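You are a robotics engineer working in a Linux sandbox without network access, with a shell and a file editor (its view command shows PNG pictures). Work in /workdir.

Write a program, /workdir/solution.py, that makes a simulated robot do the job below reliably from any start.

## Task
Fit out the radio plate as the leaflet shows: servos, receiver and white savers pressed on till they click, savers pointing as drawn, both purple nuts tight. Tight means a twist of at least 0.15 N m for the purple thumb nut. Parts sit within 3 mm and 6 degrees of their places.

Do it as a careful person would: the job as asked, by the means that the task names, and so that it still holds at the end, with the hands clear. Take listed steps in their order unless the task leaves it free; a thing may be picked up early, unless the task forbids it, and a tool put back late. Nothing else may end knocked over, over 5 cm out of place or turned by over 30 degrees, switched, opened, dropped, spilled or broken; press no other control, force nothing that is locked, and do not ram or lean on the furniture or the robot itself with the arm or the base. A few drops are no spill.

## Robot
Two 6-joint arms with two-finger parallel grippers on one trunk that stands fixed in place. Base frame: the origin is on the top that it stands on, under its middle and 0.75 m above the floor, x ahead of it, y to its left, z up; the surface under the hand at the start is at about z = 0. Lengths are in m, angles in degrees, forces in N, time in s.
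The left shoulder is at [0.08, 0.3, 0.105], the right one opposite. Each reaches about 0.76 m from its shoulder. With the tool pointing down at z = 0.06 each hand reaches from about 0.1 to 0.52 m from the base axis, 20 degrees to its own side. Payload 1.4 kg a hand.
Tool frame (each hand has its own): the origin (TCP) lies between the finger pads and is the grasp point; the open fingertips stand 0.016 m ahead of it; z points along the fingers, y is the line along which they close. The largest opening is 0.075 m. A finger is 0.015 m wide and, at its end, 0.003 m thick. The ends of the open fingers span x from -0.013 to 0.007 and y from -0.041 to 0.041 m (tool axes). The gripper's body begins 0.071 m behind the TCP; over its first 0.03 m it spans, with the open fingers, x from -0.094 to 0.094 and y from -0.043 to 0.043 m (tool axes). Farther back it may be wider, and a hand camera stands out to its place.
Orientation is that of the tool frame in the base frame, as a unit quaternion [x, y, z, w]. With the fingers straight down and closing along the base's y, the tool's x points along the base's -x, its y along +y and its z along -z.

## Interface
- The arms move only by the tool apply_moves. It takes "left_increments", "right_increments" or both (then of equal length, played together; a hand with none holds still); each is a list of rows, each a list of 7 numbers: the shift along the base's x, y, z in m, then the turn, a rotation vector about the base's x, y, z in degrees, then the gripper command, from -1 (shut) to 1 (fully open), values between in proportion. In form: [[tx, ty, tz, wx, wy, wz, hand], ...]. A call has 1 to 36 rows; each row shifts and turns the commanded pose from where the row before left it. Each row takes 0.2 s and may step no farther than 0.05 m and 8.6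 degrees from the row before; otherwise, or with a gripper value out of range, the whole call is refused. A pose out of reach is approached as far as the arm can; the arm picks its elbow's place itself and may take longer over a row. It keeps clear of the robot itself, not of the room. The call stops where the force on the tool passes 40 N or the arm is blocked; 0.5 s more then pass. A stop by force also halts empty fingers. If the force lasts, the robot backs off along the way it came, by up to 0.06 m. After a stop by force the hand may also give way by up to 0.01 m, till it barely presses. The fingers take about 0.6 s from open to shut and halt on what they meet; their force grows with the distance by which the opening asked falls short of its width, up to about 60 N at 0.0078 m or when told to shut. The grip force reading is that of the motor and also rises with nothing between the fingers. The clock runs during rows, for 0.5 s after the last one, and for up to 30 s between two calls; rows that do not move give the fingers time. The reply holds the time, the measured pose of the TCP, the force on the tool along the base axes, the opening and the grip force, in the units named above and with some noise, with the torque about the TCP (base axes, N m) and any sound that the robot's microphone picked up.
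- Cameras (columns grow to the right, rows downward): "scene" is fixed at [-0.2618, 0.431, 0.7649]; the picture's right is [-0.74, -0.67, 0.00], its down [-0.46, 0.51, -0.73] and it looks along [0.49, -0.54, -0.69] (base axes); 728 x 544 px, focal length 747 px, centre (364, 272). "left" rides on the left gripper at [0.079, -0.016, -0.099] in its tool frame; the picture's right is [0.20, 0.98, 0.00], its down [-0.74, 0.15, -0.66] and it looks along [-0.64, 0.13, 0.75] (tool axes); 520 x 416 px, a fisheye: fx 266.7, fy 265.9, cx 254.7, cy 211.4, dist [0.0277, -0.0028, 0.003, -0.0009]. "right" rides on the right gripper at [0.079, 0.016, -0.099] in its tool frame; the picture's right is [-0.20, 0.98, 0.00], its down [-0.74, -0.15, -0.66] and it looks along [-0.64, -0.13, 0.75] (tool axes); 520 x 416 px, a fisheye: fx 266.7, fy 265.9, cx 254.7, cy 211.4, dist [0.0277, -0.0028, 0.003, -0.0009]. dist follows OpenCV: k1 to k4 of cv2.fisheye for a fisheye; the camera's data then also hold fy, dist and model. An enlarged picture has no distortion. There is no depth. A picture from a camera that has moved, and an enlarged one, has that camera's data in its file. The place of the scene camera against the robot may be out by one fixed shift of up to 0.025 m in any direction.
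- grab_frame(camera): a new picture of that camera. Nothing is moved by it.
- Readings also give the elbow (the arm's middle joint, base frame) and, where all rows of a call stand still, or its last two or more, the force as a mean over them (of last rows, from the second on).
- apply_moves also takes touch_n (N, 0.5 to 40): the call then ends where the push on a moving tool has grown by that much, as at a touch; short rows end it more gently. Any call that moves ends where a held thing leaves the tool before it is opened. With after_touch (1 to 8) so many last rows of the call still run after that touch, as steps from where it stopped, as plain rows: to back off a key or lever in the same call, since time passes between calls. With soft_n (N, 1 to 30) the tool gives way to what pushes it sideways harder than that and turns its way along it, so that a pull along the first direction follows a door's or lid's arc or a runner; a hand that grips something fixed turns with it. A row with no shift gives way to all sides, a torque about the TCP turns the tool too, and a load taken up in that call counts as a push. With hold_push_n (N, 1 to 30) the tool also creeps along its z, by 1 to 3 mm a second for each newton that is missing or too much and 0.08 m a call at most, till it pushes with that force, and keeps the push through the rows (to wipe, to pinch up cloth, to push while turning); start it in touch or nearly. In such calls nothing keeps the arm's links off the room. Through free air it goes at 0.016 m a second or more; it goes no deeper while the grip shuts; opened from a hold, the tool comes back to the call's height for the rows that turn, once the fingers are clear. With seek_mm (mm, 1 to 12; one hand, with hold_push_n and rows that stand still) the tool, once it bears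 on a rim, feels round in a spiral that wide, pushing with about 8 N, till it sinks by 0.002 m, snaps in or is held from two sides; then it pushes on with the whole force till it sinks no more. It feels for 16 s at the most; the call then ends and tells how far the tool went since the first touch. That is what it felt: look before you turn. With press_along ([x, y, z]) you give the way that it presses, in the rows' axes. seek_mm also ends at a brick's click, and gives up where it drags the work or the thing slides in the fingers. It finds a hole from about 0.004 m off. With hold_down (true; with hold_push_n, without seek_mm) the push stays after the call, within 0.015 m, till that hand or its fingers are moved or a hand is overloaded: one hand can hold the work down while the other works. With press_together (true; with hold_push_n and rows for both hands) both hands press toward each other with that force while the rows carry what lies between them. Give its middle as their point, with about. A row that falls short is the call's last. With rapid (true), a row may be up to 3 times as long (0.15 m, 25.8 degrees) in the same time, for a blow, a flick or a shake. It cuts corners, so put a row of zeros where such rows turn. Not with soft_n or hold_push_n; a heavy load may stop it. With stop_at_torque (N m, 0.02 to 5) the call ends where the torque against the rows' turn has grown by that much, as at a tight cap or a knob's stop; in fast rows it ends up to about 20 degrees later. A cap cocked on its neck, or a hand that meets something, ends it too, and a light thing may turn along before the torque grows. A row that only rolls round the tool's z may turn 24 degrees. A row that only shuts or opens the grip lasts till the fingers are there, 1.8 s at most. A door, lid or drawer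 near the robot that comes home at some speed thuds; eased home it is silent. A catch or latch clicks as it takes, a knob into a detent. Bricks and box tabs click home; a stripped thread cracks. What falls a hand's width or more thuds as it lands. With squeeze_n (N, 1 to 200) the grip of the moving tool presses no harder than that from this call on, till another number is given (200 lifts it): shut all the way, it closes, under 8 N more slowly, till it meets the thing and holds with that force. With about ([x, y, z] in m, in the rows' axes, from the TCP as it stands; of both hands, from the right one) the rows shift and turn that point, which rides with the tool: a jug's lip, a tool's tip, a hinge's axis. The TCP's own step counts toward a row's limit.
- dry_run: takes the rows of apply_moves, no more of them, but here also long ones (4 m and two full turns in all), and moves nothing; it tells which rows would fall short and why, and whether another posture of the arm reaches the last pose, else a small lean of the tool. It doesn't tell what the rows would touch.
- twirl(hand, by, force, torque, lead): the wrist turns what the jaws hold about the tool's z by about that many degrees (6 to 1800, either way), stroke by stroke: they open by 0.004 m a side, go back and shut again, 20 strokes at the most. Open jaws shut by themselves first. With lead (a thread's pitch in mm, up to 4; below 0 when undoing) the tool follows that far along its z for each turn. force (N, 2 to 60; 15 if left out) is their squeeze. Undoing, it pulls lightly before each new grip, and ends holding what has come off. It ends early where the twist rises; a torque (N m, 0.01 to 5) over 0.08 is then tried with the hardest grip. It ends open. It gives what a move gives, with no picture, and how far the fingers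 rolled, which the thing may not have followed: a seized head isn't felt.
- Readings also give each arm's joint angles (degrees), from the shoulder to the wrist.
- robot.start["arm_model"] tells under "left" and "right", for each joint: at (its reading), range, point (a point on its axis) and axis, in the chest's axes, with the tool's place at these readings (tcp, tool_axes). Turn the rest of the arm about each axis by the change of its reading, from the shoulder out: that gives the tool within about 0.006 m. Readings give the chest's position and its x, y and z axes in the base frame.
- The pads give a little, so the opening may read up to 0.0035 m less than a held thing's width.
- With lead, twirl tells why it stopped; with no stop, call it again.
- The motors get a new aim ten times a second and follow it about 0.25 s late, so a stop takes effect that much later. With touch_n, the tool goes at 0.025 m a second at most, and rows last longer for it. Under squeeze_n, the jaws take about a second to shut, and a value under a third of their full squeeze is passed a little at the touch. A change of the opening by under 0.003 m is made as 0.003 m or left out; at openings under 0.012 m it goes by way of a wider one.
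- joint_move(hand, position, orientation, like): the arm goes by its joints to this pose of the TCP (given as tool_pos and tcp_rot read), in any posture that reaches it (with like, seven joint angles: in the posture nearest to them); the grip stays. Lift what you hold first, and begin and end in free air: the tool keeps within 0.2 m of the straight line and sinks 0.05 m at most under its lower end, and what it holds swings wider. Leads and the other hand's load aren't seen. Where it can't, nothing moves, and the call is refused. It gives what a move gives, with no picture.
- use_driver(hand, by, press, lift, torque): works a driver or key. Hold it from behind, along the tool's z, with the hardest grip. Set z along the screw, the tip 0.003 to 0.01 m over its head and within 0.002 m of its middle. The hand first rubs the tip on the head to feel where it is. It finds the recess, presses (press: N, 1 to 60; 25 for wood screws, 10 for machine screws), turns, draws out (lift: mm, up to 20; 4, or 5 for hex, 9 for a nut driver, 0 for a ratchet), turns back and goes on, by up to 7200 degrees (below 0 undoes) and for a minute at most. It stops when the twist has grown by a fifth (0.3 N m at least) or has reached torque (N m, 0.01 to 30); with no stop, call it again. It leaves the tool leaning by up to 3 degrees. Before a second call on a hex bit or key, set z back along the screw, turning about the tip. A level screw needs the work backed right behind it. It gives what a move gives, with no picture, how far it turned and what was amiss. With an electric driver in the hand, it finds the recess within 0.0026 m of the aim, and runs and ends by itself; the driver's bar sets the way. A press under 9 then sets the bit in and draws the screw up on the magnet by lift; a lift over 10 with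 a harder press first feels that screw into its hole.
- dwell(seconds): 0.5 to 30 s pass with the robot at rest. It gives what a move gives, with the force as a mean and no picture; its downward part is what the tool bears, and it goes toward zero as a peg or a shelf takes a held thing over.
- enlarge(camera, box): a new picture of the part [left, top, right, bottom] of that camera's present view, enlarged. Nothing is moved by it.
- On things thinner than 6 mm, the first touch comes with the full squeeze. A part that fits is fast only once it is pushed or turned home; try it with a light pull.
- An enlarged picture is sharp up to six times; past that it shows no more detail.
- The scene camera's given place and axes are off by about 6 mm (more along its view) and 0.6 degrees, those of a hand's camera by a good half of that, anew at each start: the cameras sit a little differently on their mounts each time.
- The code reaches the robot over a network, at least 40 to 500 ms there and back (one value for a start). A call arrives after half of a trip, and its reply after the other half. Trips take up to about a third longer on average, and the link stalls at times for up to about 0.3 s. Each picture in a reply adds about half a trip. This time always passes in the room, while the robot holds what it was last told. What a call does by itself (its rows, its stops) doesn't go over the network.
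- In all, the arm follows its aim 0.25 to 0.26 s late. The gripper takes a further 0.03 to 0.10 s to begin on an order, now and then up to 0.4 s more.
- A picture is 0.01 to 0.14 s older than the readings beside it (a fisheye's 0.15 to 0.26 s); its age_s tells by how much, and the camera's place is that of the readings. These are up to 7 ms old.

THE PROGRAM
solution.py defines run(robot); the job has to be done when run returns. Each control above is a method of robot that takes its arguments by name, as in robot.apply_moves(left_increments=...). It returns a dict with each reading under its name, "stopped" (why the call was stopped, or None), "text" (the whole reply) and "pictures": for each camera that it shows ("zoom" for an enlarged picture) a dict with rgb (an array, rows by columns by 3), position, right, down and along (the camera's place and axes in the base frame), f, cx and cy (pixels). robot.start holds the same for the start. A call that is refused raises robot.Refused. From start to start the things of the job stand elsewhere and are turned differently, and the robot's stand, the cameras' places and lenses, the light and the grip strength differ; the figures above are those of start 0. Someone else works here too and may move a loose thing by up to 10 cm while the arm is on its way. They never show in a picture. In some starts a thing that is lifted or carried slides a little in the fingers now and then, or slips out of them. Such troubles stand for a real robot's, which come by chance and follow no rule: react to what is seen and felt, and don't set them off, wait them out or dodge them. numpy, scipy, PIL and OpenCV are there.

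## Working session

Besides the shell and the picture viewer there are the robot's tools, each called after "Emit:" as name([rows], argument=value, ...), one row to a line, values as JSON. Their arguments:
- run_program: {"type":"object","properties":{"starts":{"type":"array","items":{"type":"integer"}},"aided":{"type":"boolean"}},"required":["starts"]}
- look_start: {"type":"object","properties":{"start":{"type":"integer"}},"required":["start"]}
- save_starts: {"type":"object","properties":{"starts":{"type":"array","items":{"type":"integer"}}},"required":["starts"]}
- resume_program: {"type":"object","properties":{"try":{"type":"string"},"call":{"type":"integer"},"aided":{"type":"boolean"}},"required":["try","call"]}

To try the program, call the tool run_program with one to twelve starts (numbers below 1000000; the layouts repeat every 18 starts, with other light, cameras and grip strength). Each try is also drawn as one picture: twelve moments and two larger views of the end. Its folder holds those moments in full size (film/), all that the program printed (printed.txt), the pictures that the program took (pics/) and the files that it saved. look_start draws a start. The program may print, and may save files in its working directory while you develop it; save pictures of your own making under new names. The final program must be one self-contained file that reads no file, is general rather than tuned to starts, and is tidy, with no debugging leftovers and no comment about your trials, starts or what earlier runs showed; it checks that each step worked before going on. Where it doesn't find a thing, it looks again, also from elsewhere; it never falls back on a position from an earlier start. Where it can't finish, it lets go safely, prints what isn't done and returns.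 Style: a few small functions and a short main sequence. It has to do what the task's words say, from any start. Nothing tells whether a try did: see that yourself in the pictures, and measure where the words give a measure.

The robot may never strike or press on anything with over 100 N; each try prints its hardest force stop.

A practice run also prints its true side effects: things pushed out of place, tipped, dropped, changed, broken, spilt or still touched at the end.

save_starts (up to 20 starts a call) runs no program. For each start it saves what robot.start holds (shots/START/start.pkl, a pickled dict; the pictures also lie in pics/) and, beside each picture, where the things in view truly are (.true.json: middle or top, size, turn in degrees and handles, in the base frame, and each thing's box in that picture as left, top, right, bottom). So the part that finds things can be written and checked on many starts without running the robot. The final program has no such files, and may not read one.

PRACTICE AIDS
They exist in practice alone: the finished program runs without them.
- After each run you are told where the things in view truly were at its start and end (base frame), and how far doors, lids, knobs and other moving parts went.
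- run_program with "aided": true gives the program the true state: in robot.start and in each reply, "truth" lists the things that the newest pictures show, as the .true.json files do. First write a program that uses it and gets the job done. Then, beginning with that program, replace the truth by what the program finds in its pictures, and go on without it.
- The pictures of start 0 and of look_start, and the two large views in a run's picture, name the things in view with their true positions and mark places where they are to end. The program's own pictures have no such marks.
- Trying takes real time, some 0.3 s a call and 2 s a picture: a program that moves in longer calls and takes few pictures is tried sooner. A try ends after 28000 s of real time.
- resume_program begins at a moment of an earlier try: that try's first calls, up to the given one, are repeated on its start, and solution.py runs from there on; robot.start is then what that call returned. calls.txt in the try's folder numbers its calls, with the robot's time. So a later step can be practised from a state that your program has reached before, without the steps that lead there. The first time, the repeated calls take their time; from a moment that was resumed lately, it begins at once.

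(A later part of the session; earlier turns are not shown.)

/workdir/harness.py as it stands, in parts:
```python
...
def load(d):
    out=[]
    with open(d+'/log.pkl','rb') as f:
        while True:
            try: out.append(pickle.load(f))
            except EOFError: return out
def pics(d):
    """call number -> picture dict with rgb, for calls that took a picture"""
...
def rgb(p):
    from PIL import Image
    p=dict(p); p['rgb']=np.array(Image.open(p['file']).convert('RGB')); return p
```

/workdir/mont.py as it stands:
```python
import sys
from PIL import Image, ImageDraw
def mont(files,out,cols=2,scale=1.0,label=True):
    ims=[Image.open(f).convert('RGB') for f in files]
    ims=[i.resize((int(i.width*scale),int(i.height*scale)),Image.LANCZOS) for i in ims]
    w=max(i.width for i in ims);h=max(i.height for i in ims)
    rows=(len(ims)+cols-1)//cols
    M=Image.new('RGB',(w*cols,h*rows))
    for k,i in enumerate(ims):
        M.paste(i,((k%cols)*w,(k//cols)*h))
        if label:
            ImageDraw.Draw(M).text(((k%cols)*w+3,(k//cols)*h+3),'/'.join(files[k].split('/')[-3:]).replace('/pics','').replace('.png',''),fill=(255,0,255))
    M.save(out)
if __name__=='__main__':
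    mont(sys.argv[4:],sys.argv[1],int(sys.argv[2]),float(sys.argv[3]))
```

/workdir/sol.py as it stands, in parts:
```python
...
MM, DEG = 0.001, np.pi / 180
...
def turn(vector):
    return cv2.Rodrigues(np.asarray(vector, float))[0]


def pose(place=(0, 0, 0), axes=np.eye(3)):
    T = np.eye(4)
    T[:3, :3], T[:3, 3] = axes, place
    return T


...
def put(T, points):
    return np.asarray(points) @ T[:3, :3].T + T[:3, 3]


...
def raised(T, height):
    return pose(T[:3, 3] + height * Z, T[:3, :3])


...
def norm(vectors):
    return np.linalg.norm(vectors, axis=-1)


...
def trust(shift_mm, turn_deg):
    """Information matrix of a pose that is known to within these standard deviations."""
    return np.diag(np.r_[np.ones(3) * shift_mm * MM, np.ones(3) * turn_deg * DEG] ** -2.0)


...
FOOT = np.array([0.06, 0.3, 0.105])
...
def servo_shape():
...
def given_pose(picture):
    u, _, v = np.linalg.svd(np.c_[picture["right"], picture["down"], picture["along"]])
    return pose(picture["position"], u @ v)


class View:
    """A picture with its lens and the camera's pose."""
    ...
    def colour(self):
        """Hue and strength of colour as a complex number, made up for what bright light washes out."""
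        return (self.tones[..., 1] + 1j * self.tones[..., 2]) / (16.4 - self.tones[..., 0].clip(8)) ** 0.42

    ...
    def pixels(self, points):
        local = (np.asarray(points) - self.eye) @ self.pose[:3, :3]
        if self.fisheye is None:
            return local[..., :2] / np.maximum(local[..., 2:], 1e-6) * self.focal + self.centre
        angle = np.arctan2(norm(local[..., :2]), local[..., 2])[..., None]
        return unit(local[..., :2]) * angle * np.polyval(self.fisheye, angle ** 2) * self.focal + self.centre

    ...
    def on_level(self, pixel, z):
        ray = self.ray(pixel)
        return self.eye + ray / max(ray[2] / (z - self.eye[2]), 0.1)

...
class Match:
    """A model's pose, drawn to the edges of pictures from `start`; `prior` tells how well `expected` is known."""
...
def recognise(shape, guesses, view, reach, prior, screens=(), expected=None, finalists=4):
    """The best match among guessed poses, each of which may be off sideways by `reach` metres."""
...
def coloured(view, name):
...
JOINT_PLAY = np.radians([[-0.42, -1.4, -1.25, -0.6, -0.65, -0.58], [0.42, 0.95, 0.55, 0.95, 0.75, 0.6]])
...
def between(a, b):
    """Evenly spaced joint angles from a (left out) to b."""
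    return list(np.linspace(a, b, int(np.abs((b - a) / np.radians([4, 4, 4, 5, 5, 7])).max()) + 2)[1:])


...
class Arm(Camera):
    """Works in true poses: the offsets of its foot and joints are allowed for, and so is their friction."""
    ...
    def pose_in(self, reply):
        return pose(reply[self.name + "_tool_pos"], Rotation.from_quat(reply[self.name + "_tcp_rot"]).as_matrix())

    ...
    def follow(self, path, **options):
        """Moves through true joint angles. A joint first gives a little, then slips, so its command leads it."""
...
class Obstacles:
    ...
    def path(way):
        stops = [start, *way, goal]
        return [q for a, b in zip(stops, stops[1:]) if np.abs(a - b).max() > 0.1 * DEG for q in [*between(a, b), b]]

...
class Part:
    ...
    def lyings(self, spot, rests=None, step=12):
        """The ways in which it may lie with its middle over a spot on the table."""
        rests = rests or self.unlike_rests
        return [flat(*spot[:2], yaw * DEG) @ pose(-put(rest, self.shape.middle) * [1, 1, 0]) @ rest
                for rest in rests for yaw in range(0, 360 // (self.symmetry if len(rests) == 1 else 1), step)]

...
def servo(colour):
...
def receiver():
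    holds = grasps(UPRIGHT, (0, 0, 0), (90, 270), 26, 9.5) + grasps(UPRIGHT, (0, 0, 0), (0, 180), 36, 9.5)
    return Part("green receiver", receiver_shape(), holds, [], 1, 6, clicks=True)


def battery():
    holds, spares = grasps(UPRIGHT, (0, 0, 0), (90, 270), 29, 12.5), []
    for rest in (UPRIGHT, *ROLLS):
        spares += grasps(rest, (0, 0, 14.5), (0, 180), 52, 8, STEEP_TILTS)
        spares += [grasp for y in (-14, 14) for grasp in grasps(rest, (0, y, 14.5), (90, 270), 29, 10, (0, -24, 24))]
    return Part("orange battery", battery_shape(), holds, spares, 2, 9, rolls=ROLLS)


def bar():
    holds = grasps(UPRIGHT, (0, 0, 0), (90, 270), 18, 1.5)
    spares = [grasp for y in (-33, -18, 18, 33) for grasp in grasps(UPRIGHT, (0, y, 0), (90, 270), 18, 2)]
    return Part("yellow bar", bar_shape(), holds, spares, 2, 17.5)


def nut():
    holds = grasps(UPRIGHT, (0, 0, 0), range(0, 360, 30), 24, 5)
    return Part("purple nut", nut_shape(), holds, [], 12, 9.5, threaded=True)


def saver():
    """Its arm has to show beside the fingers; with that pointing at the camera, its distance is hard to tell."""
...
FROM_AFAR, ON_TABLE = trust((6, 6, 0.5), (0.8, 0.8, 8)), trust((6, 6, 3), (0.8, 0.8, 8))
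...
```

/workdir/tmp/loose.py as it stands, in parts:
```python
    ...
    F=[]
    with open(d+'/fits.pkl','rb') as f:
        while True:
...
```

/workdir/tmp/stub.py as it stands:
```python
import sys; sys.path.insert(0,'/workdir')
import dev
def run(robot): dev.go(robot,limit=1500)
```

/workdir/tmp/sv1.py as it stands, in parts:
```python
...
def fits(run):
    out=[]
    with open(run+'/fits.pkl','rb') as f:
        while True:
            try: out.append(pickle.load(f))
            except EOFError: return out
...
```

```bash
cd /workdir; awk 'NR>=280 && NR<=300' runs/056_start407/calls.txt; tail -5 runs/056_start407/calls.txt; cat harness.py; cat src/b_shapes.py; cat tmp/geo.py
```

```text
280 521.9 s joint_move
281 522.9 s apply_moves
282 523.7 s joint_move
283 525.0 s apply_moves
284 526.4 s apply_moves
285 527.3 s joint_move
286 528.3 s apply_moves
287 529.1 s joint_move
288 530.1 s apply_moves
289 530.9 s joint_move
290 532.3 s apply_moves
291 533.7 s apply_moves
292 534.5 s joint_move
293 535.5 s apply_moves
294 536.3 s joint_move
295 537.3 s apply_moves
296 538.1 s joint_move
297 539.3 s apply_moves
298 540.7 s apply_moves
299 541.4 s joint_move
300 542.4 s apply_moves
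383 628.2 s apply_moves
384 629.4 s apply_moves
385 630.5 s apply_moves
386 631.6 s apply_moves
387 632.6 s apply_moves
import pickle,os,time,numpy as np
class Log:
    """Proxy that records every call (without the pixels) in log.pkl."""
    def __init__(s,robot):
        s._r=robot; s.start=robot.start; s.Refused=robot.Refused; s.n=0; s.f=open('log.pkl','wb'); s._w('start',{},robot.start)
    def _w(s,name,k,r):
        r=dict(r); r['pictures']={c:{a:b for a,b in p.items() if a!='rgb'} for c,p in r.get('pictures',{}).items()}
        pickle.dump((s.n,name,k,r),s.f); s.f.flush()
    def note(s,tag,**k):
        pickle.dump((s.n,'note:'+tag,k,{}),s.f); s.f.flush()
    def __getattr__(s,name):
        def call(**k):
            r=getattr(s._r,name)(**k); s.n+=1; s._w(name,k,r); return r
        return call
def load(d):
    out=[]
    with open(d+'/log.pkl','rb') as f:
        while True:
            try: out.append(pickle.load(f))
            except EOFError: return out
def pics(d):
    """call number -> picture dict with rgb, for calls that took a picture"""
    from PIL import Image
    import glob
    files=sorted((f for f in glob.glob(d+'/pics/*.png') if not os.path.basename(f).startswith('000_')),key=lambda f:int(os.path.basename(f).split('_')[0]))
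    L=[e for e in load(d) if e[1] in('enlarge','grab_frame')]
    out={}
    for e,f in zip(L,files):
        p=dict(next(iter(e[3]['pictures'].values()))); p['file']=f; p['camera']=e[2]['camera']; out[e[0]]=p
    return out
def rgb(p):
    from PIL import Image
    p=dict(p); p['rgb']=np.array(Image.open(p['file']).convert('RGB')); return p
# ---------------------------------------------------------------- models (sizes in mm)

def rectangle(x, y, half_x, half_y):
    return np.array([x, y]) + np.array([[-1, -1], [1, -1], [1, 1], [-1, 1]]) * [half_x, half_y]


def circle(x, y, radius, count=48, start=0.0, end=None):
    a = np.linspace(start, 2 * np.pi if end is None else end, count, endpoint=end is not None)
    return np.c_[x + radius * np.cos(a), y + radius * np.sin(a)]


class Shape:
    """Convex solids, and points along their edges, each with its direction, its two faces and its rounding."""

    def __init__(self, spacing):
        self.spacing, self.axes = spacing, np.eye(3)
        self.corners, self.planes, self.edges = [], [], np.zeros((0, 15))

    def line(self, a, b, face, other_face, crease, weight, radius=0.0):
        length = norm(np.subtract(b, a))
        count = max(1, int(np.ceil(length / self.spacing - 0.3)))
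        points = np.linspace(a, b, 2 * count + 1)[1::2] @ self.axes.T * MM
        rest = np.r_[(np.array([np.subtract(b, a) / length, face, other_face]) @ self.axes.T).ravel(),
                     crease / (1 + 3 * abs(radius)), weight * min(1, length / count / self.spacing), radius * MM]
        self.edges = np.vstack([self.edges, np.c_[points, np.tile(rest, (count, 1))]])

    def rim(self, outline, z, weight, up=1, out=1, radius=0.0):
        for a, b in zip(outline, np.roll(outline, -1, 0)) if weight else ():
            along = unit(b - a)
            self.line([*a, z], [*b, z], up * Z, [out * along[1], -out * along[0], 0], True, weight, radius)
        return self

    def loft(self, low, high, weight, creases=True, radius=0.0):
        """The solid between two outlines in space, with the edges that join them."""
        faces = unit(np.cross(np.roll(high, -1, 0) - low, high - np.roll(low, -1, 0)))
        faces *= np.sign(faces[0] @ (low[0] - low.mean(0)))
        for a, b, face, other in zip(low, high, faces, np.roll(faces, 1, 0)):
            self.line(a, b, face, other, creases and face @ other < 0.5, weight, radius)
        every = max(1, len(low) // 16)
        self.corners.append(np.vstack([low[::every], high[::every]]) @ self.axes.T * MM)
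        self.planes.append(np.unique(ConvexHull(self.corners[-1]).equations.round(7), axis=0))
        return faces

    def prism(self, outline, bottom, top, weights=(1, 1, 1), radius=0.0):
        """The weights are those of the top, foot and side edges."""
        self.rim(outline, top, weights[0], radius=radius).rim(outline, bottom, weights[1], up=-1, radius=radius)
        self.loft(*(np.c_[outline, np.full(len(outline), z)] for z in (bottom, top)), weights[2], radius=radius)
        return self

    @property
    def hull(self):
        return np.vstack(self.corners)

    @property
    def middle(self):
        return (self.hull.min(0) + self.hull.max(0)) / 2


DECK, STUD_TOP = 42.0, 90.0


def plate_shape():
    shape = Shape(2.5).prism(rectangle(0, 0, 100, 48), 0, 10, (0.5, 0.2, 0.3), 0.5)
    shape.prism(rectangle(0, 0, 96, 43.9), DECK - 2, DECK, (1, 0, 0))
    for x in (-74, -30):
        shape.rim(rectangle(x, 0, 10.3, 20.35), DECK, 0.5, out=-1)
    for x, half_x, half_y, top in ((14, 16.5, 21.5, 49.5), (66, 18.2, 29.7, 52.5)):
        shape.prism(rectangle(x, 0, half_x, half_y), DECK, top, (1.5, 1.5, 1.5))
    for y in (-35, 35):
        shape.prism(circle(66, y, 2.55, 24), DECK, STUD_TOP, (0, 0, 1))
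    return shape


def servo_shape():
    shape = Shape(1.0).prism(rectangle(0, 0, 10, 20), 0.3, 38, radius=0.7)
    for y in (-23, 23):
        shape.prism(rectangle(0, y, 9.5, 4), 26, 28.5, radius=0.6)
    shape.prism(circle(0, -10, 6.6), 38, 40, (0.7, 0, 0.7))
    shape.prism(circle(0, -10, 2.8, 24), 40, 43.8, (2, 1, 2), 0.3)
    return shape.rim(rectangle(0, 10.1, 9.75, 6.15), 38, 1.5)


def receiver_shape():
    shape = Shape(1.0).prism(rectangle(0, 0, 13, 18), 0, 17, radius=1.4)
    return shape.rim(rectangle(0, 11.3, 10, 4.2), 17.2, 2)


def battery_shape():
    shape = Shape(1.2)
    shape.axes = turn(np.pi / 2 * X)
    corners = [circle(x, z, 7.5, 8, k * np.pi / 2, (k + 1) * np.pi / 2)
               for k, (x, z) in enumerate(np.roll(rectangle(0, 14.5, 7, 7), 2, 0))]
    return shape.prism(np.vstack(corners), -26, 26, radius=0.3)


def bar_shape():
    shape = Shape(1.2).prism(rectangle(0, 0, 9, 44), 0, 8, radius=1.0)
    for y in (-35, 35):
        shape.rim(circle(0, y, 2.85, 24), 8, 3, out=-1).rim(circle(0, y, 2.85, 24), 0, 3, up=-1, out=-1)
    return shape


def nut_shape():
    shape = Shape(0.8).prism(circle(0, 0, 12.45), 4.3, 15, radius=1.2).prism(circle(0, 0, 6.5), 0, 4.3, (0, 1, 1))
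    return shape.rim(circle(0, 0, 2.8, 24), 15, 3, out=-1).rim(circle(0, 0, 2.8, 24), 0, 3, up=-1, out=-1)


def saver_shape():
    shape = Shape(0.7).prism(circle(0, 0, 7.55), 0, 11.2, radius=0.2)
    shape.prism(np.vstack([circle(0, -21, 3, 9, np.pi, 2 * np.pi), [[4.5, -5], [-4.5, -5]]]), 0, 3.2, radius=0.3)
    for y in (-13, -17, -21):
        shape.rim(circle(0, y, 0.87, 8), 3.2, 2, out=-1)
    return shape.rim(circle(0, 0, 2.37, 24), 12, 2, out=-1)


FINGERTIP = 16 * MM
FINGER_SECTIONS = ((16, 5.2, -7, 0.1, 2.9), (-10.9, 5.3, -26.8, 0.1, 7.6), (-40, 5.6, -57.5, 3.1, 19.5),
                   (-71, 6, -90, 3.1, 28))  # z, front, back, inner and outer face


def finger_sections(opening, sign):
    return [np.array([[x, sign * (opening / MM / 2 + y), z]
                      for x, y in ((front, inner), (front, outer), (back, outer), (back, inner))])
            for z, front, back, inner, outer in FINGER_SECTIONS]


def fingers_shape(opening):
    shape = Shape(1.0)
    for sign in (1, -1):
        tip, middle, root, _ = finger_sections(opening, sign)
        faces = shape.loft(tip, middle, 1, creases=False)
        shape.loft(middle, root, 0.7, creases=False)
        for a, b, face in zip(tip, np.roll(tip, -1, 0), faces):
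            shape.line(a, b, face, Z, False, 3)
    return shape


PLATE = plate_shape()


from sol import *; from harness import load; import sys,pickle
np.set_printoptions(precision=1,suppress=True,linewidth=220)
run=sys.argv[1]; b=pickle.load(open('runs/%s/ck_1.pkl'%run,'rb')); side=sys.argv[4] if len(sys.argv)>4 else 'right'
arm=[a for a in b.arms if a.name==side][0]
for n,name,k,r in load('runs/'+run):
    if int(sys.argv[2])<=n<=int(sys.argv[3]) and side+'_tool_pos' in r:
        q=joints_for(arm.given_foot,arm.pose_in(r))+arm.offsets; T,P,A=linkage(arm.foot,q)
        H=put(T,HAND_BODY)
        print(n,name[:5],'q',q/DEG,'tcp',T[:3,3]/MM,'elbow',P[2]/MM,'j4',P[3]/MM,'j5',P[4]/MM,'cam',(T@arm.mount)[:3,3]/MM,'low',H[H[:,2].argmin()]/MM,'F',r[side+'_contact_force'])
```

```bash
cd /workdir; awk 'NR>=255 && NR<=282' runs/056_start407/calls.txt
cat > solution.py <<'EOF'
def run(robot):
    print(robot.start["text"])
    r = robot.dwell(seconds=0.5)
    print(r["text"])
    robot.grab_frame(camera="scene")
    robot.grab_frame(camera="left")
EOF
```

```text
255 487.4 s apply_moves
256 490.2 s apply_moves
257 490.3 s enlarge
258 490.4 s enlarge
259 493.1 s apply_moves
260 493.2 s enlarge
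261 493.4 s enlarge
262 495.2 s apply_moves
263 498.2 s apply_moves
264 498.3 s enlarge
265 498.4 s enlarge
266 500.1 s apply_moves
267 502.5 s apply_moves
268 502.6 s enlarge
269 502.8 s enlarge
270 503.0 s grab_frame
271 509.1 s apply_moves
272 514.7 s apply_moves
273 514.7 s enlarge
274 515.8 s apply_moves
275 516.6 s joint_move
276 518.0 s apply_moves
277 519.3 s apply_moves
278 520.1 s joint_move
279 521.1 s apply_moves
280 521.9 s joint_move
281 522.9 s apply_moves
282 523.7 s joint_move
```

Emit:
resume_program(try="056_start407", call=274, aided=true)

```text
start 407: the program ran to its end; ended at 517 s after 3 calls; force stops 0; side effects: none; picture: runs/057_start407/film.png
truly, at the start (base frame, m): radio plate middle [0.254, -0.073, 0.045], turned -94.0 degrees; orange battery pack middle [0.352, -0.278, 0.015], turned 15.0 degrees; yellow battery bar middle [0.181, -0.223, 0.004], turned -60.0 degrees; blue servo middle [0.225, 0.177, 0.01], turned -145.0 degrees; white servo saver middle [0.163, -0.021, 0.006], turned 148.0 degrees; red servo middle [0.382, -0.015, 0.01], turned 115.0 degrees; white servo saver middle [0.397, 0.045, 0.006], turned -74.0 degrees; green receiver middle [0.463, 0.214, 0.009], turned -150.0 degrees; purple thumb nut middle [0.285, -0.225, 0.008], turned 158.0 degrees; purple thumb nut middle [0.405, -0.089, 0.008], turned 50.0 degrees; intake trumpet middle [0.355, 0.271, 0.021], turned -90.0 degrees; intake trumpet middle [0.359, 0.323, 0.021], turned -90.0 degrees; brass thumb nut middle [0.42, 0.295, 0.008], turned -90.0 degrees; intake trumpet middle [0.359, 0.219, 0.021], turned -90.0 degrees; brass thumb nut middle [0.42, 0.36, 0.008], turned -90.0 degrees; intake trumpet middle [0.355, 0.375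, 0.021], turned -90.0 degrees
truly, at the end (base frame, m): radio plate middle [0.254, -0.073, 0.045], turned -94.0 degrees; orange battery pack middle [0.249, -0.138, 0.058], turned -94.0 degrees; yellow battery bar middle [0.181, -0.223, 0.004], turned -60.0 degrees; blue servo middle [0.26, 0.001, 0.038], turned -94.0 degrees; white servo saver middle [0.163, -0.021, 0.006], turned 148.0 degrees; white servo saver middle [0.397, 0.045, 0.006], turned -74.0 degrees; purple thumb nut middle [0.285, -0.225, 0.008], turned 158.0 degrees; purple thumb nut middle [0.405, -0.089, 0.008], turned 50.0 degrees; radio plate leaflet middle [0.594, -0.053, 0.133], turned -91.0 degrees
t: 515.8
left_tool_pos: [0.2003, -0.2199, 0.0481]
left_tcp_rot: [0.97, 0.193, -0.093, 0.113]
left_contact_force: [0.0, 0.6, -0.1]
left_moment: [0.03, -0.05, 0.01]
left_width: 0.0329
left_finger_force: 0.0
left_joint angles: [76.0, 57.9, 0.0, 35.8, 73.7, 78.7, -80.3]
left_elbow: [0.1192, 0.0641, 0.245]
left hand out of reach, approached as far as the arm can: row 1 (row 1: the arm would meet the other arm; short by 0.029 m and 3.0 degrees)
right_tool_pos: [0.3034, -0.2979, 0.2164]
right_tcp_rot: [0.009, 0.982, 0.007, 0.19]
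right_contact_force: [-0.5, 0.0, -2.1]
right_moment: [-0.01, -0.06, -0.06]
right_width: 0.0363
right_finger_force: 0.2
right_joint angles: [-0.2, -13.1, 0.0, 95.1, 76.1, 89.3, 1.1]
right_elbow: [0.0198, -0.3001, 0.362]
left joints allow a turn about the tool's z of: [30.0, 0.0]
chest position: [0.0001, -0.0, 0.105]
chest axes: [[1.0, 0.0, 0.0], [0.0, 1.0, 0.0], [0.0, 0.0, 1.0]]
t: 516.9
left_tool_pos: [0.2002, -0.2199, 0.0482]
left_tcp_rot: [0.97, 0.193, -0.093, 0.113]
left_contact_force: [0.7, -0.7, 0.8]
left_mean force: [0.42, -1.92, 0.99]
left_moment: [0.04, -0.01, 0.04]
left_width: 0.0329
left_finger_force: 0.1
left_joint angles: [76.0, 57.9, 0.0, 35.8, 73.7, 78.7, -80.2]
left_elbow: [0.1192, 0.0641, 0.245]
right_tool_pos: [0.3034, -0.2979, 0.2166]
right_tcp_rot: [0.009, 0.982, 0.007, 0.19]
right_contact_force: [-0.3, 0.5, -1.9]
right_mean force: [-0.37, 0.7, -2.61]
right_moment: [0.0, -0.05, -0.08]
right_width: 0.0363
right_finger_force: 0.0
right_joint angles: [-0.2, -13.1, 0.0, 95.1, 76.1, 89.3, 1.1]
right_elbow: [0.0198, -0.3001, 0.362]
chest position: [0.0001, -0.0, 0.105]
chest axes: [[1.0, 0.0, 0.0], [0.0, 1.0, 0.0], [0.0, 0.0, 1.0]]
```

```bash
cd /workdir; cat > solution.py <<'EOF'
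import sys; sys.path.insert(0,'/workdir')
from sol import *
def probe(robot, tag):
    for name,d in dict(zero=(0,0,0),up=(0,0,1),down=(0,0,-1),xp=(1,0,0),xm=(-1,0,0),yp=(0,1,0),ym=(0,-1,0)).items():
        for L in (0.004,0.04):
            r=robot.dry_run(left_increments=[[*(np.array(d)*L),0,0,0,0]])
            print(tag,name,L,r['text'][:150].replace('\n',' | '))
def run(robot):
    probe(robot,'A')
    arm=Arm.__new__(Arm); arm.robot=robot; arm.name='right'; arm.reply=robot.start; arm.outward=-1
    arm.foot=arm.given_foot=FOOT*[1,-1,1]; arm.offsets=np.zeros(6); arm.joint_play=JOINT_PLAY.copy(); arm.opening=0.036; arm.clicks=0
    arm.aim=arm.read_pose=arm.pose_in(robot.start)
    print(arm.follow(between(arm.joints,np.radians([0,-25,70,85,90,0]))), arm.reply['text'][:600])
    probe(robot,'B')
    robot.grab_frame(camera="scene")
EOF
```

```text
(no output)
```

Emit:
resume_program(try="056_start407", call=274, aided=true)

```text
start 407: the program ran to its end; ended at 521 s after 30 calls; force stops 0; side effects: none; picture: runs/058_start407/film.png
truly, at the start (base frame, m): radio plate middle [0.254, -0.073, 0.045], turned -94.0 degrees; orange battery pack middle [0.352, -0.278, 0.015], turned 15.0 degrees; yellow battery bar middle [0.181, -0.223, 0.004], turned -60.0 degrees; blue servo middle [0.225, 0.177, 0.01], turned -145.0 degrees; white servo saver middle [0.163, -0.021, 0.006], turned 148.0 degrees; red servo middle [0.382, -0.015, 0.01], turned 115.0 degrees; white servo saver middle [0.397, 0.045, 0.006], turned -74.0 degrees; green receiver middle [0.463, 0.214, 0.009], turned -150.0 degrees; purple thumb nut middle [0.285, -0.225, 0.008], turned 158.0 degrees; purple thumb nut middle [0.405, -0.089, 0.008], turned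 50.0 degrees; intake trumpet middle [0.355, 0.271, 0.021], turned -90.0 degrees; intake trumpet middle [0.359, 0.323, 0.021], turned -90.0 degrees; brass thumb nut middle [0.42, 0.295, 0.008], turned -90.0 degrees; intake trumpet middle [0.359, 0.219, 0.021], turned -90.0 degrees; brass thumb nut middle [0.42, 0.36, 0.008], turned -90.0 degrees; intake trumpet middle [0.355, 0.375, 0.021], turned -90.0 degrees
truly, at the end (base frame, m): radio plate middle [0.254, -0.073, 0.045], turned -94.0 degrees; orange battery pack middle [0.249, -0.138, 0.058], turned -94.0 degrees; yellow battery bar middle [0.181, -0.223, 0.004], turned -60.0 degrees; blue servo middle [0.26, 0.001, 0.038], turned -94.0 degrees; white servo saver middle [0.163, -0.021, 0.006], turned 148.0 degrees; white servo saver middle [0.397, 0.045, 0.006], turned -74.0 degrees; green receiver middle [0.253, -0.087, 0.052], turned -94.0 degrees; purple thumb nut middle [0.285, -0.225, 0.008], turned 158.0 degrees; purple thumb nut middle [0.405, -0.089, 0.008], turned 50.0 degrees; radio plate leaflet middle [0.594, -0.053, 0.133], turned -91.0 degrees
each
A up 0.004 every row is in reach
A up 0.04 left hand would fall short: row 1 (row 1: the arm would meet the other arm; short by 0.04 m and 0.0 degrees; no clear posture reaches the last pose fr
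A down 0.004 every row is in reach
A down 0.04 every row is in reach
A xp 0.004 every row is in reach
A xp 0.04 left hand would fall short: row 1 (row 1: joint 4 at its end (1 is at the shoulder); short by 0.003 m and 0.0 degrees; another posture of the arm reac
A xm 0.004 every row is in reach
A xm 0.04 left hand would fall short: row 1 (row 1: the arm would meet the other arm; short by 0.015 m and 0.0 degrees; no clear posture reaches the last pose f
A yp 0.004 every row is in reach
A yp 0.04 every row is in reach
A ym 0.004 every row is in reach
A ym 0.04 left hand would fall short: row 1 (row 1: the arm would meet the other arm; short by 0.036 m and 0.0 degrees; no clear posture reaches the last pose f
True t: 519.4
left_tool_pos: [0.2002, -0.2198, 0.0481]
left_tcp_rot: [0.97, 0.193, -0.093, 0.113]
left_contact_force: [0.7, -0.6, 0.7]
left_mean force: [0.4, -1.81, 0.95]
left_moment: [0.04, -0.01, 0.04]
left_width: 0.0329
left_finger_force: 0.1
left_joint angles: [76.0, 57.9, 0.0, 35.9, 73.7, 78.7, -80.2]
left_elbow: [0.1192, 0.0641, 0.245]
right_tool_pos: [0.2466, -0.2994, 0.3878]
right_tcp_rot: [-0.005, 0.894, 0.0, 0.448]
right_contact_force: [0.6, -1.5, -0.9]
right_mean force: [0.21, -1.29, -1.17]
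right_moment: [0.07, -0.08, 0.07]
right_width: 0.0363
right_finger_force: 0.1
right_joint angles: 
B zero 0.004 every row is in reach
B zero 0.04 every row is in reach
B up 0.004 every row is in reach
B up 0.04 left hand would fall short: row 1 (row 1: the arm can't take that pose from this posture; short by 0.011 m and 0.0 degrees; no clear posture reaches t
B down 0.004 every row is in reach
B down 0.04 every row is in reach
B xp 0.004 every row is in reach
B xp 0.04 left hand would fall short: row 1 (row 1: joint 4 at its end (1 is at the shoulder); short by 0.003 m and 0.0 degrees; another posture of the arm reac
B xm 0.004 every row is in reach
B xm 0.04 left hand would fall short: row 1 (row 1: the arm would meet the other arm; short by 0.015 m and 0.0 degrees; no clear posture reaches the last pose f
B yp 0.004 every row is in reach
B yp 0.04 every row is in reach
B ym 0.004 every row is in reach
B ym 0.04 left hand would fall short: row 1 (row 1: the arm can't take that pose from this posture; short by 0.029 m and 0.0 degrees; no clear posture reaches t
```

```bash
cd /workdir; cat runs/0*/log.txt | grep '>>' | sed 's/^\[[0-9]*\] *>> //; s/[0-9.-]\+/N/g' | cut -c1-150 | sort | uniq -c | sort -rn | head -40; ls runs/056_start406/pics | tail -5
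```

```text
    458 apply_moves heard: snap
     88 apply_moves stopped in row N (right hand): the torque grew by the amount asked; the commanded pose is now the measured one
     37 apply_moves left hand out of reach, approached as far as the arm can: row N (row N: the arm would meet the other arm; short by N m and N degrees)
     36 apply_moves hardest press of base, trunk or arm so far: N N
     27 apply_moves stopped in row N (right hand): the held thing left the tool; the commanded pose is now the measured one
     19 apply_moves right hand out of reach, approached as far as the arm can: row N (row N: the arm would meet the robot's body; short by N m and N degrees)
     10 apply_moves left hand out of reach, approached as far as the arm can: row N (row N: the arm would meet the robot's body; short by N m and N degrees)
      7 apply_moves the right forearm leant on something, up to N N
      5 apply_moves stopped in row N (right hand): the force on the tool passed its limit at N N (the readings are from after the stop); the commanded pose is
      2 apply_moves stopped in row N (left hand): the torque grew by the amount asked; the commanded pose is now the measured one
      2 apply_moves stopped in row N (left hand): the held thing left the tool; the commanded pose is now the measured one
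      1 joint_move the right upper arm leant on something, up to N N | hardest press of base, trunk or arm so far: N N
      1 joint_move the right forearm leant on something, up to N N
      1 joint_move heard: snap
      1 joint_move heard: pop
      1 apply_moves the right upper arm leant on something, up to N N | hardest press of base, trunk or arm so far: N N | stopped in row N (right hand): the a
      1 apply_moves the right upper arm leant on something, up to N N | hardest press of base, trunk or arm so far: N N
      1 apply_moves the left forearm leant on something, up to N N
      1 apply_moves stopped in row N (left hand): the force on the tool passed its limit at N N (the readings are from after the stop); the commanded pose is 
      1 apply_moves heard: pop
913_zoom.png
921_scene.json
921_scene.png
923_zoom.json
923_zoom.png
```

```bash
cd /workdir; for f in runs/0*/log.txt; do awk -v f=$f '/ PLAN /{p=$3" "$4" "$5; n++} /left the tool/{print f, "plan#"n, p}' $f; done; echo; grep -l "leant on" runs/0*/log.txt; cp tmp/stub.py solution.py; cd runs/056_start406/pics; ls *zoom.png | tail -12 | tr '\n' ' '; cd /workdir; python3 mont.py tmp/m.png 4 0.6 $(ls runs/056_start406/pics/*zoom.png | tail -12)
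```

```text
runs/034_start54/log.txt plan#4 red servo right
runs/037_start73/log.txt plan#8 orange battery right
runs/037_start80/log.txt plan#12 orange battery right
runs/037_start82/log.txt plan#8 orange battery right
runs/037_start87/log.txt plan#3 red servo right
runs/038_start73/log.txt plan#5 red servo right
runs/038_start80/log.txt plan#10 yellow bar right
runs/038_start82/log.txt plan#6 red servo right
runs/038_start82/log.txt plan#11 orange battery right
runs/038_start87/log.txt plan#4 red servo right
runs/038_start97/log.txt plan#9 yellow bar right
runs/041_start220/log.txt plan#8 red servo right
runs/041_start220/log.txt plan#14 yellow bar right
runs/041_start225/log.txt plan#2 blue servo right
runs/041_start231/log.txt plan#11 purple nut right
runs/044_start221/log.txt plan#7 blue servo left
runs/044_start221/log.txt plan#15 orange battery right
runs/044_start231/log.txt plan#9 purple nut right
runs/046_start252/log.txt plan#5 red servo right
runs/046_start253/log.txt plan#11 orange battery right
runs/046_start261/log.txt plan#1 blue servo right
runs/048_start303/log.txt plan#10 orange battery right
runs/048_start307/log.txt plan#4 blue servo left
runs/048_start309/log.txt plan#6 red servo right
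runs/049_start313/log.txt plan#5 red servo right
runs/049_start314/log.txt plan#10 yellow bar right
runs/049_start315/log.txt plan#8 yellow bar right
runs/055_start1017/log.txt plan#7 yellow bar right
runs/055_start320/log.txt plan#2 blue servo right

runs/031_start23/log.txt
runs/033_start48/log.txt
runs/041_start221/log.txt
runs/044_start239/log.txt
832_zoom.png 834_zoom.png 837_zoom.png 839_zoom.png 842_zoom.png 845_zoom.png 861_zoom.png 874_zoom.png 886_zoom.png 897_zoom.png 913_zoom.png 923_zoom.png 
```

View /workdir/tmp/m.png

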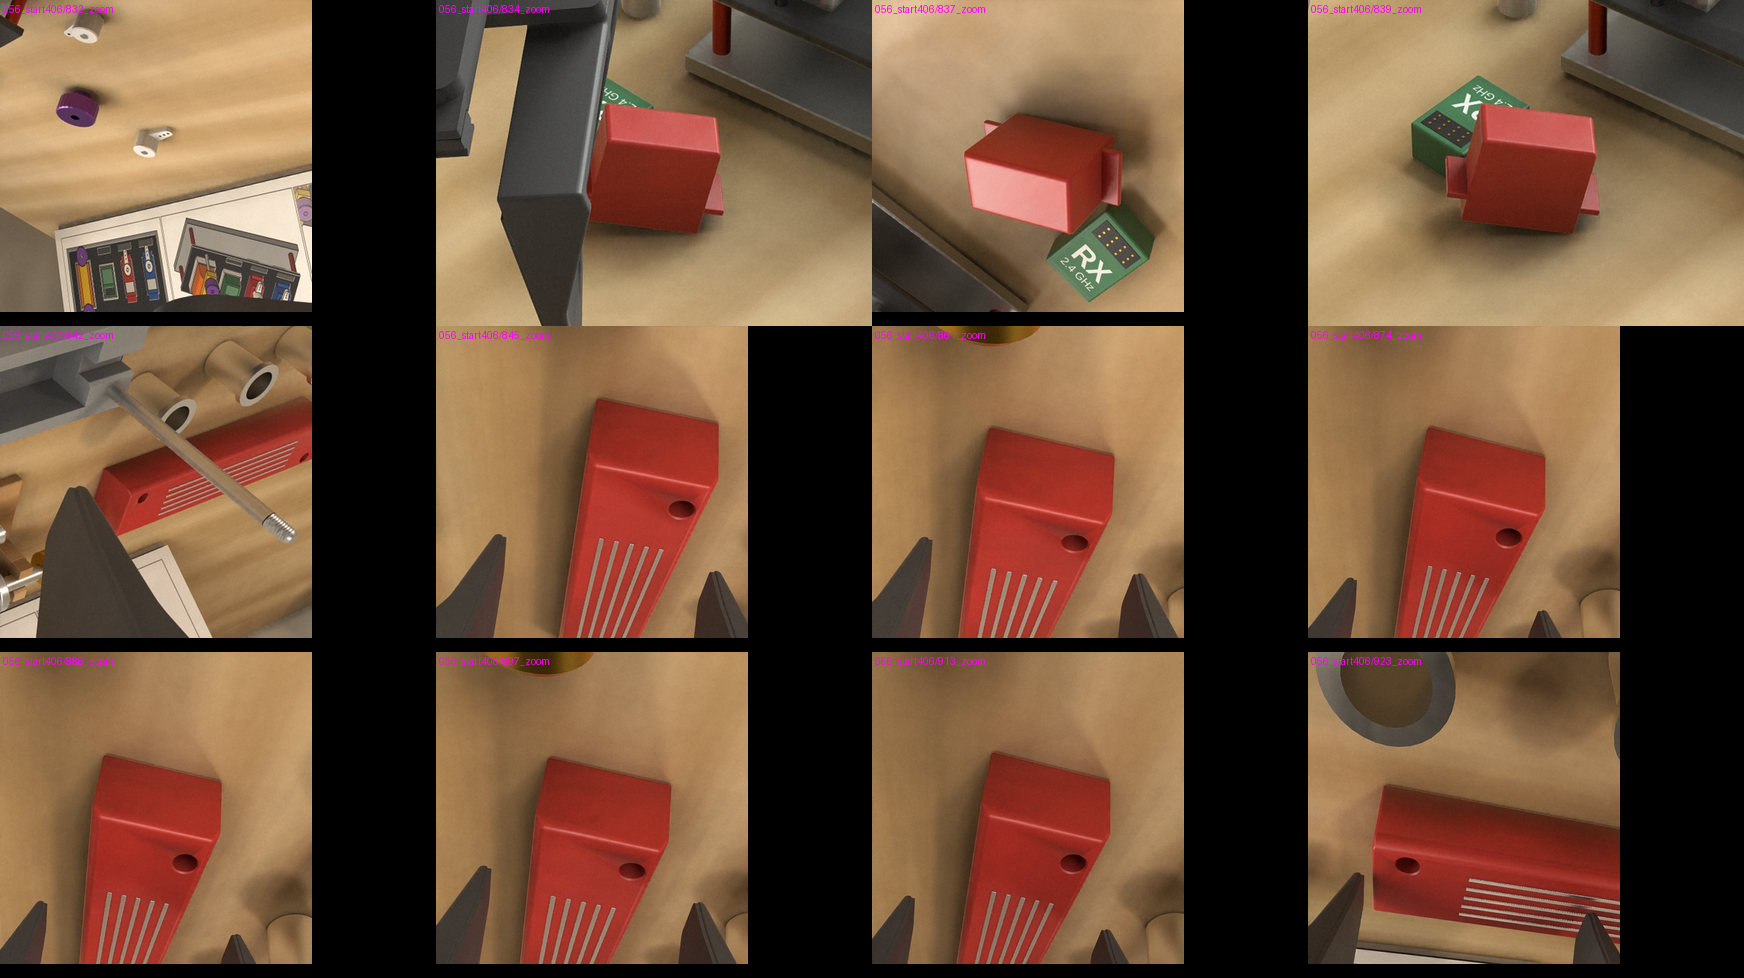

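```bash
cd /workdir; cat > tmp/t_up.py <<'EOF'
from sol import *; import json,glob,sol
from PIL import Image
np.set_printoptions(precision=1,suppress=True,linewidth=200)
def view(f):
    p=json.load(open(f.replace('.png','.json'))); p['rgb']=np.array(Image.open(f).convert('RGB')); return p
sh=servo_shape()
H=ConvexHull(sh.hull)
for e in np.unique(H.equations.round(4),axis=0):
    if abs(e[0])<1e-3: print('face',np.degrees(np.arctan2(e[1],-e[2])).round(1),((-e[3]-e[:3]@sh.middle)*1e3).round(1))
p=view('runs/056_start406/pics/839_zoom.png'); print({k:v for k,v in p.items() if k!='rgb'})
v=View(p,given_pose(p))
def tipped(shape,a):
    T=pose(axes=turn(a*DEG*X)); return raised(T,-put(T,shape.hull)[:,2].min())
part=servo('red')
spot=v.on_level(v.size/2,0.015)
for a in (0,-75,75,-168,168):
    R=tipped(sh,a)
    m=recognise(sh,part.lyings(spot,[R]),v,0.018,FROM_AFAR,finalists=6)
    m2=Match([(sh,v)],m.pose,trust(6,5))
    print(a,'%.2f/%d'%(m.score,m.support),put(m.pose,sh.middle)/MM,'%.2f'%m2.score,np.degrees(np.arctan2(m2.pose[2,1],m2.pose[2,2])).round(1),np.degrees(np.arcsin(m2.pose[2,0])).round(1))
EOF
./py tmp/t_up.py; grep -h "see_loose" runs/04[4-9]*/log.txt runs/055*/log.txt | awk '{split($4,a,"/"); print a[1]}' | sort -n | awk '{v[NR]=$1} END{print NR, v[1],v[2],v[3],v[5],v[10],v[int(NR*.05)],v[int(NR*.25)],v[int(NR/2)]}'
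```

```text
face -90.0 27.0
face -74.8 25.0
face -126.4 25.5
face -141.1 24.9
face -0.0 21.8
face 180.0 21.8
face 168.0 19.7
face 126.4 25.5
face 74.8 25.0
face 90.0 27.0
{'position': [-0.2319, 0.4794, 0.6721], 'right': [-0.7287, -0.6848, 0.0], 'down': [-0.3885, 0.4134, -0.8235], 'along': [0.564, -0.6001, -0.5673], 'f': 4629.8, 'cx': 396.4, 'cy': -401.5, 'age_s': 0.037}
0 0.28/398 [254.8 -27.3  21.7] 0.37 0.5 2.5
-75 0.29/304 [250.9 -22.   25. ] 0.31 -75.7 -0.6
75 0.33/285 [252.3 -24.2  25. ] 0.35 75.2 -0.2
-168 0.54/280 [251.9 -24.6  19.8] 0.73 -167.8 1.9
168 0.53/281 [249.  -21.5  23.9] 0.53 167.6 -0.8
652 0.04 0.06 0.07 0.08 0.17 0.62 0.71 0.75
```

```bash
cd /workdir; cat > tmp/t_ring.py <<'EOF'
from sol import *; import json,glob,sol,pickle,os,sys
from PIL import Image
from harness import pics,rgb
np.set_printoptions(precision=2,suppress=True,linewidth=200)
P={'servo':servo('red'),'receiver':receiver(),'battery':battery(),'bar':bar(),'nut':nut(),'saver':saver()}
def ring(shape,colour,T,view):
    outside=np.ones(view.rgb.shape[:2],np.uint8)
    cv2.fillConvexPoly(outside,cv2.convexHull(np.int32(view.pixels(put(T,shape.hull)))),0)
    d=cv2.distanceTransform(outside,cv2.DIST_L2,3)*norm(T[:3,3]-view.eye)/view.focal[0]
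    c=coloured(view,colour)
    return c[(d>2*MM)&(d<6*MM)].mean(), c[outside==0].mean()
res={}
for run in sorted(glob.glob('runs/049*')+glob.glob('runs/055*')+glob.glob('runs/046*')):
    ps=pics(run)
    with open(run+'/fits.pkl','rb') as f:
        while True:
            try: e=pickle.load(f)
            except EOFError: break
            if e['what']!='see_loose' or e['score']<0.45: continue
            v=View(rgb(ps[e['n']]),e['cam']); part=P[e['shape']]
            r=max((ring(part.shape,c,e['pose'],v) for c in (('red','blue') if e['shape']=='servo' else (part.colour,))),key=lambda r:r[1])
            res.setdefault(e['shape'],[]).append((*r,e['score'],run,e['n']))
for k,L in res.items():
    a=np.array([l[:3] for l in L]); print(k,len(L),'ring',np.percentile(a[:,0],[50,90,97,100]),'inside',np.percentile(a[:,1],[0,10,50]),'score',np.percentile(a[:,2],[0,3,10,50]),max(L)[3:])
def view(f):
    p=json.load(open(f.replace('.png','.json'))); p['rgb']=np.array(Image.open(f).convert('RGB')); return View(p,given_pose(p))
part=P['servo']
for n in (842,845,861,874,886,897,913,923):
    v=view('runs/056_start406/pics/%d_zoom.png'%n); spot=v.on_level(v.size/2,0.015)
    m=recognise(part.shape,[raised(T,z) for T in part.lyings(spot) for z in (-.01,0,.01)],v,0.02,ON_TABLE,finalists=12)
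    print(n,'%.2f/%d'%(m.score,m.support),ring(part.shape,'red',m.pose,v))
EOF
./py tmp/t_ring.py
```

```text
Traceback (most recent call last):
  File "/workdir/tmp/t_ring.py", line 15, in <module>
    with open(run+'/fits.pkl','rb') as f:
         ~~~~^^^^^^^^^^^^^^^^^^^^^^
FileNotFoundError: [Errno 2] No such file or directory: 'runs/049_start320/fits.pkl'
```

```bash
cd /workdir; sed -i "s#    ps=pics(run)#    if not os.path.exists(run+'/fits.pkl'): continue\n    ps=pics(run)#" tmp/t_ring.py; ./py tmp/t_ring.py
```

```text
servo 174 ring [0.   0.   0.   0.01] inside [0.5  0.67 0.73] score [0.63 0.66 0.69 0.77] ('runs/046_start231', 93)
receiver 38 ring [0. 0. 0. 0.] inside [0.47 0.55 0.75] score [0.65 0.67 0.72 0.83] ('runs/046_start224', 180)
battery 38 ring [0.   0.   0.   0.34] inside [0.75 0.87 0.96] score [0.6  0.63 0.74 0.79] ('runs/046_start219', 195)
bar 34 ring [0.   0.   0.02 0.03] inside [0.58 0.84 0.96] score [0.49 0.65 0.68 0.73] ('runs/055_start1079', 262)
nut 66 ring [0. 0. 0. 0.] inside [0.71 0.77 0.78] score [0.57 0.61 0.64 0.69] ('runs/049_start312', 309)
saver 67 ring [0. 0. 0. 0.] inside [0.01 0.04 0.08] score [0.59 0.64 0.66 0.76] ('runs/046_start254', 610)
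842 0.38/275 (np.float64(0.13564356435643565), np.float64(0.7491719923496758))
845 0.41/372 (np.float64(0.4243027062870405), np.float64(0.9297362551920283))
861 0.30/363 (np.float64(0.2954006437404709), np.float64(0.8506331355707075))
874 0.31/365 (np.float64(0.3263399693721286), np.float64(0.8963909894770535))
886 0.29/368 (np.float64(0.41349677745482116), np.float64(0.9512593560651064))
897 0.21/369 (np.float64(0.3565242917950976), np.float64(0.7957007165472422))
913 0.32/366 (np.float64(0.31903592724357366), np.float64(0.8939686416640403))
923 0.23/313 (np.float64(0.18147214925213104), np.float64(0.7611188427386949))
```

```bash
cd /workdir; grep "^\[195\]" runs/046_start219/log.txt; python3 mont.py tmp/m.png 2 0.8 runs/046_start219/ov/0195* runs/055_start1079/ov/0262*; grep -h "see_loose score 0.[45]" runs/04[4-9]*/log.txt runs/055*/log.txt | head -20
```

```text
[195] loose orange battery 0.59 0.60 [ 0.2 -0.4 -0.3 -0.2 -0.  -0.6]
[195] see_loose score 0.60/183 [312.2   5.1  16.1] 1.5s
[67] see_loose score 0.46/286 FAILED 3.0s
[366] see_loose score 0.52/180 [183.4 100.1  13.2] 1.3s
[669] see_loose score 0.57/227 [325.5 -82.9   6. ] 1.7s
[262] see_loose score 0.50/267 [ 266.7 -331.2    0.5] 1.4s
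[489] see_loose score 0.57/175 [ 355.6 -603.5    9.5] 1.0s
[488] see_loose score 0.49/268 [ 265.1 -329.7    0.4] 1.2s
[315] see_loose score 0.58/176 [ 180.4 -283.2    7.7] 1.2s
[633] see_loose score 0.59/228 [508.5 -69.5   6.9] 1.2s
```

View /workdir/tmp/m.png

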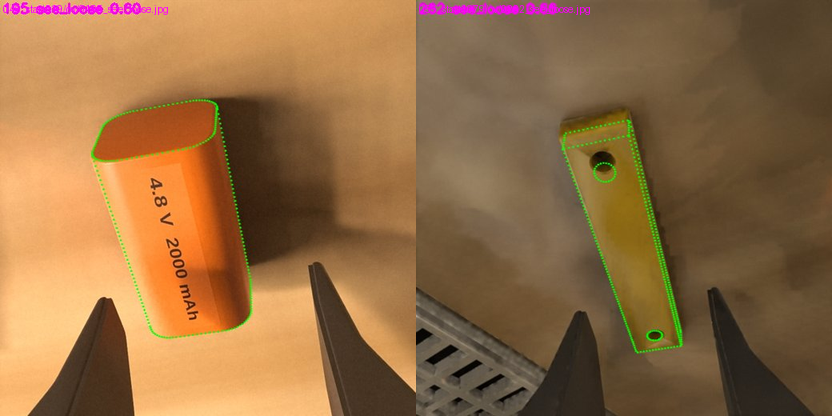

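```bash
cd /workdir; python3 - <<'EOF'
s=open('tmp/t_ring.py').read()
s=s.replace("""    c=coloured(view,colour)
""","""    own=view.colour[outside==0]; c=np.abs(view.colour/(np.median(own.real)+1j*np.median(own.imag))-1)<0.22
""")
open('tmp/t_ring2.py','w').write(s)
EOF
./py tmp/t_ring2.py
```

```text
servo 174 ring [0. 0. 0. 0.] inside [0.1  0.25 0.61] score [0.63 0.66 0.69 0.77] ('runs/046_start231', 93)
receiver 38 ring [0. 0. 0. 0.] inside [0.02 0.03 0.1 ] score [0.65 0.67 0.72 0.83] ('runs/046_start261', 179)
battery 38 ring [0. 0. 0. 0.] inside [0.69 0.82 0.91] score [0.6  0.63 0.74 0.79] ('runs/046_start253', 225)
bar 34 ring [0.   0.   0.02 0.02] inside [0.52 0.64 0.9 ] score [0.49 0.65 0.68 0.73] ('runs/055_start1079', 262)
nut 66 ring [0. 0. 0. 0.] inside [0.52 0.63 0.71] score [0.57 0.61 0.64 0.69] ('runs/046_start224', 489)
saver 67 ring [0.   0.   0.01 0.04] inside [0.01 0.14 0.52] score [0.59 0.64 0.66 0.76] ('runs/046_start219', 626)
842 0.38/275 (np.float64(0.10693069306930693), np.float64(0.7082614171759108))
845 0.41/372 (np.float64(0.3903601475403042), np.float64(0.8701327931577763))
861 0.30/363 (np.float64(0.28235642893444013), np.float64(0.8005135924909236))
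874 0.31/365 (np.float64(0.31005615109749873), np.float64(0.8367142799983995))
886 0.29/368 (np.float64(0.378491090610388), np.float64(0.9022513959843175))
897 0.21/369 (np.float64(0.3280493174812858), np.float64(0.7652296045897112))
913 0.32/366 (np.float64(0.2942326000901939), np.float64(0.834856602584305))
923 0.23/313 (np.float64(0.1767544094783681), np.float64(0.7366368073387303))
```

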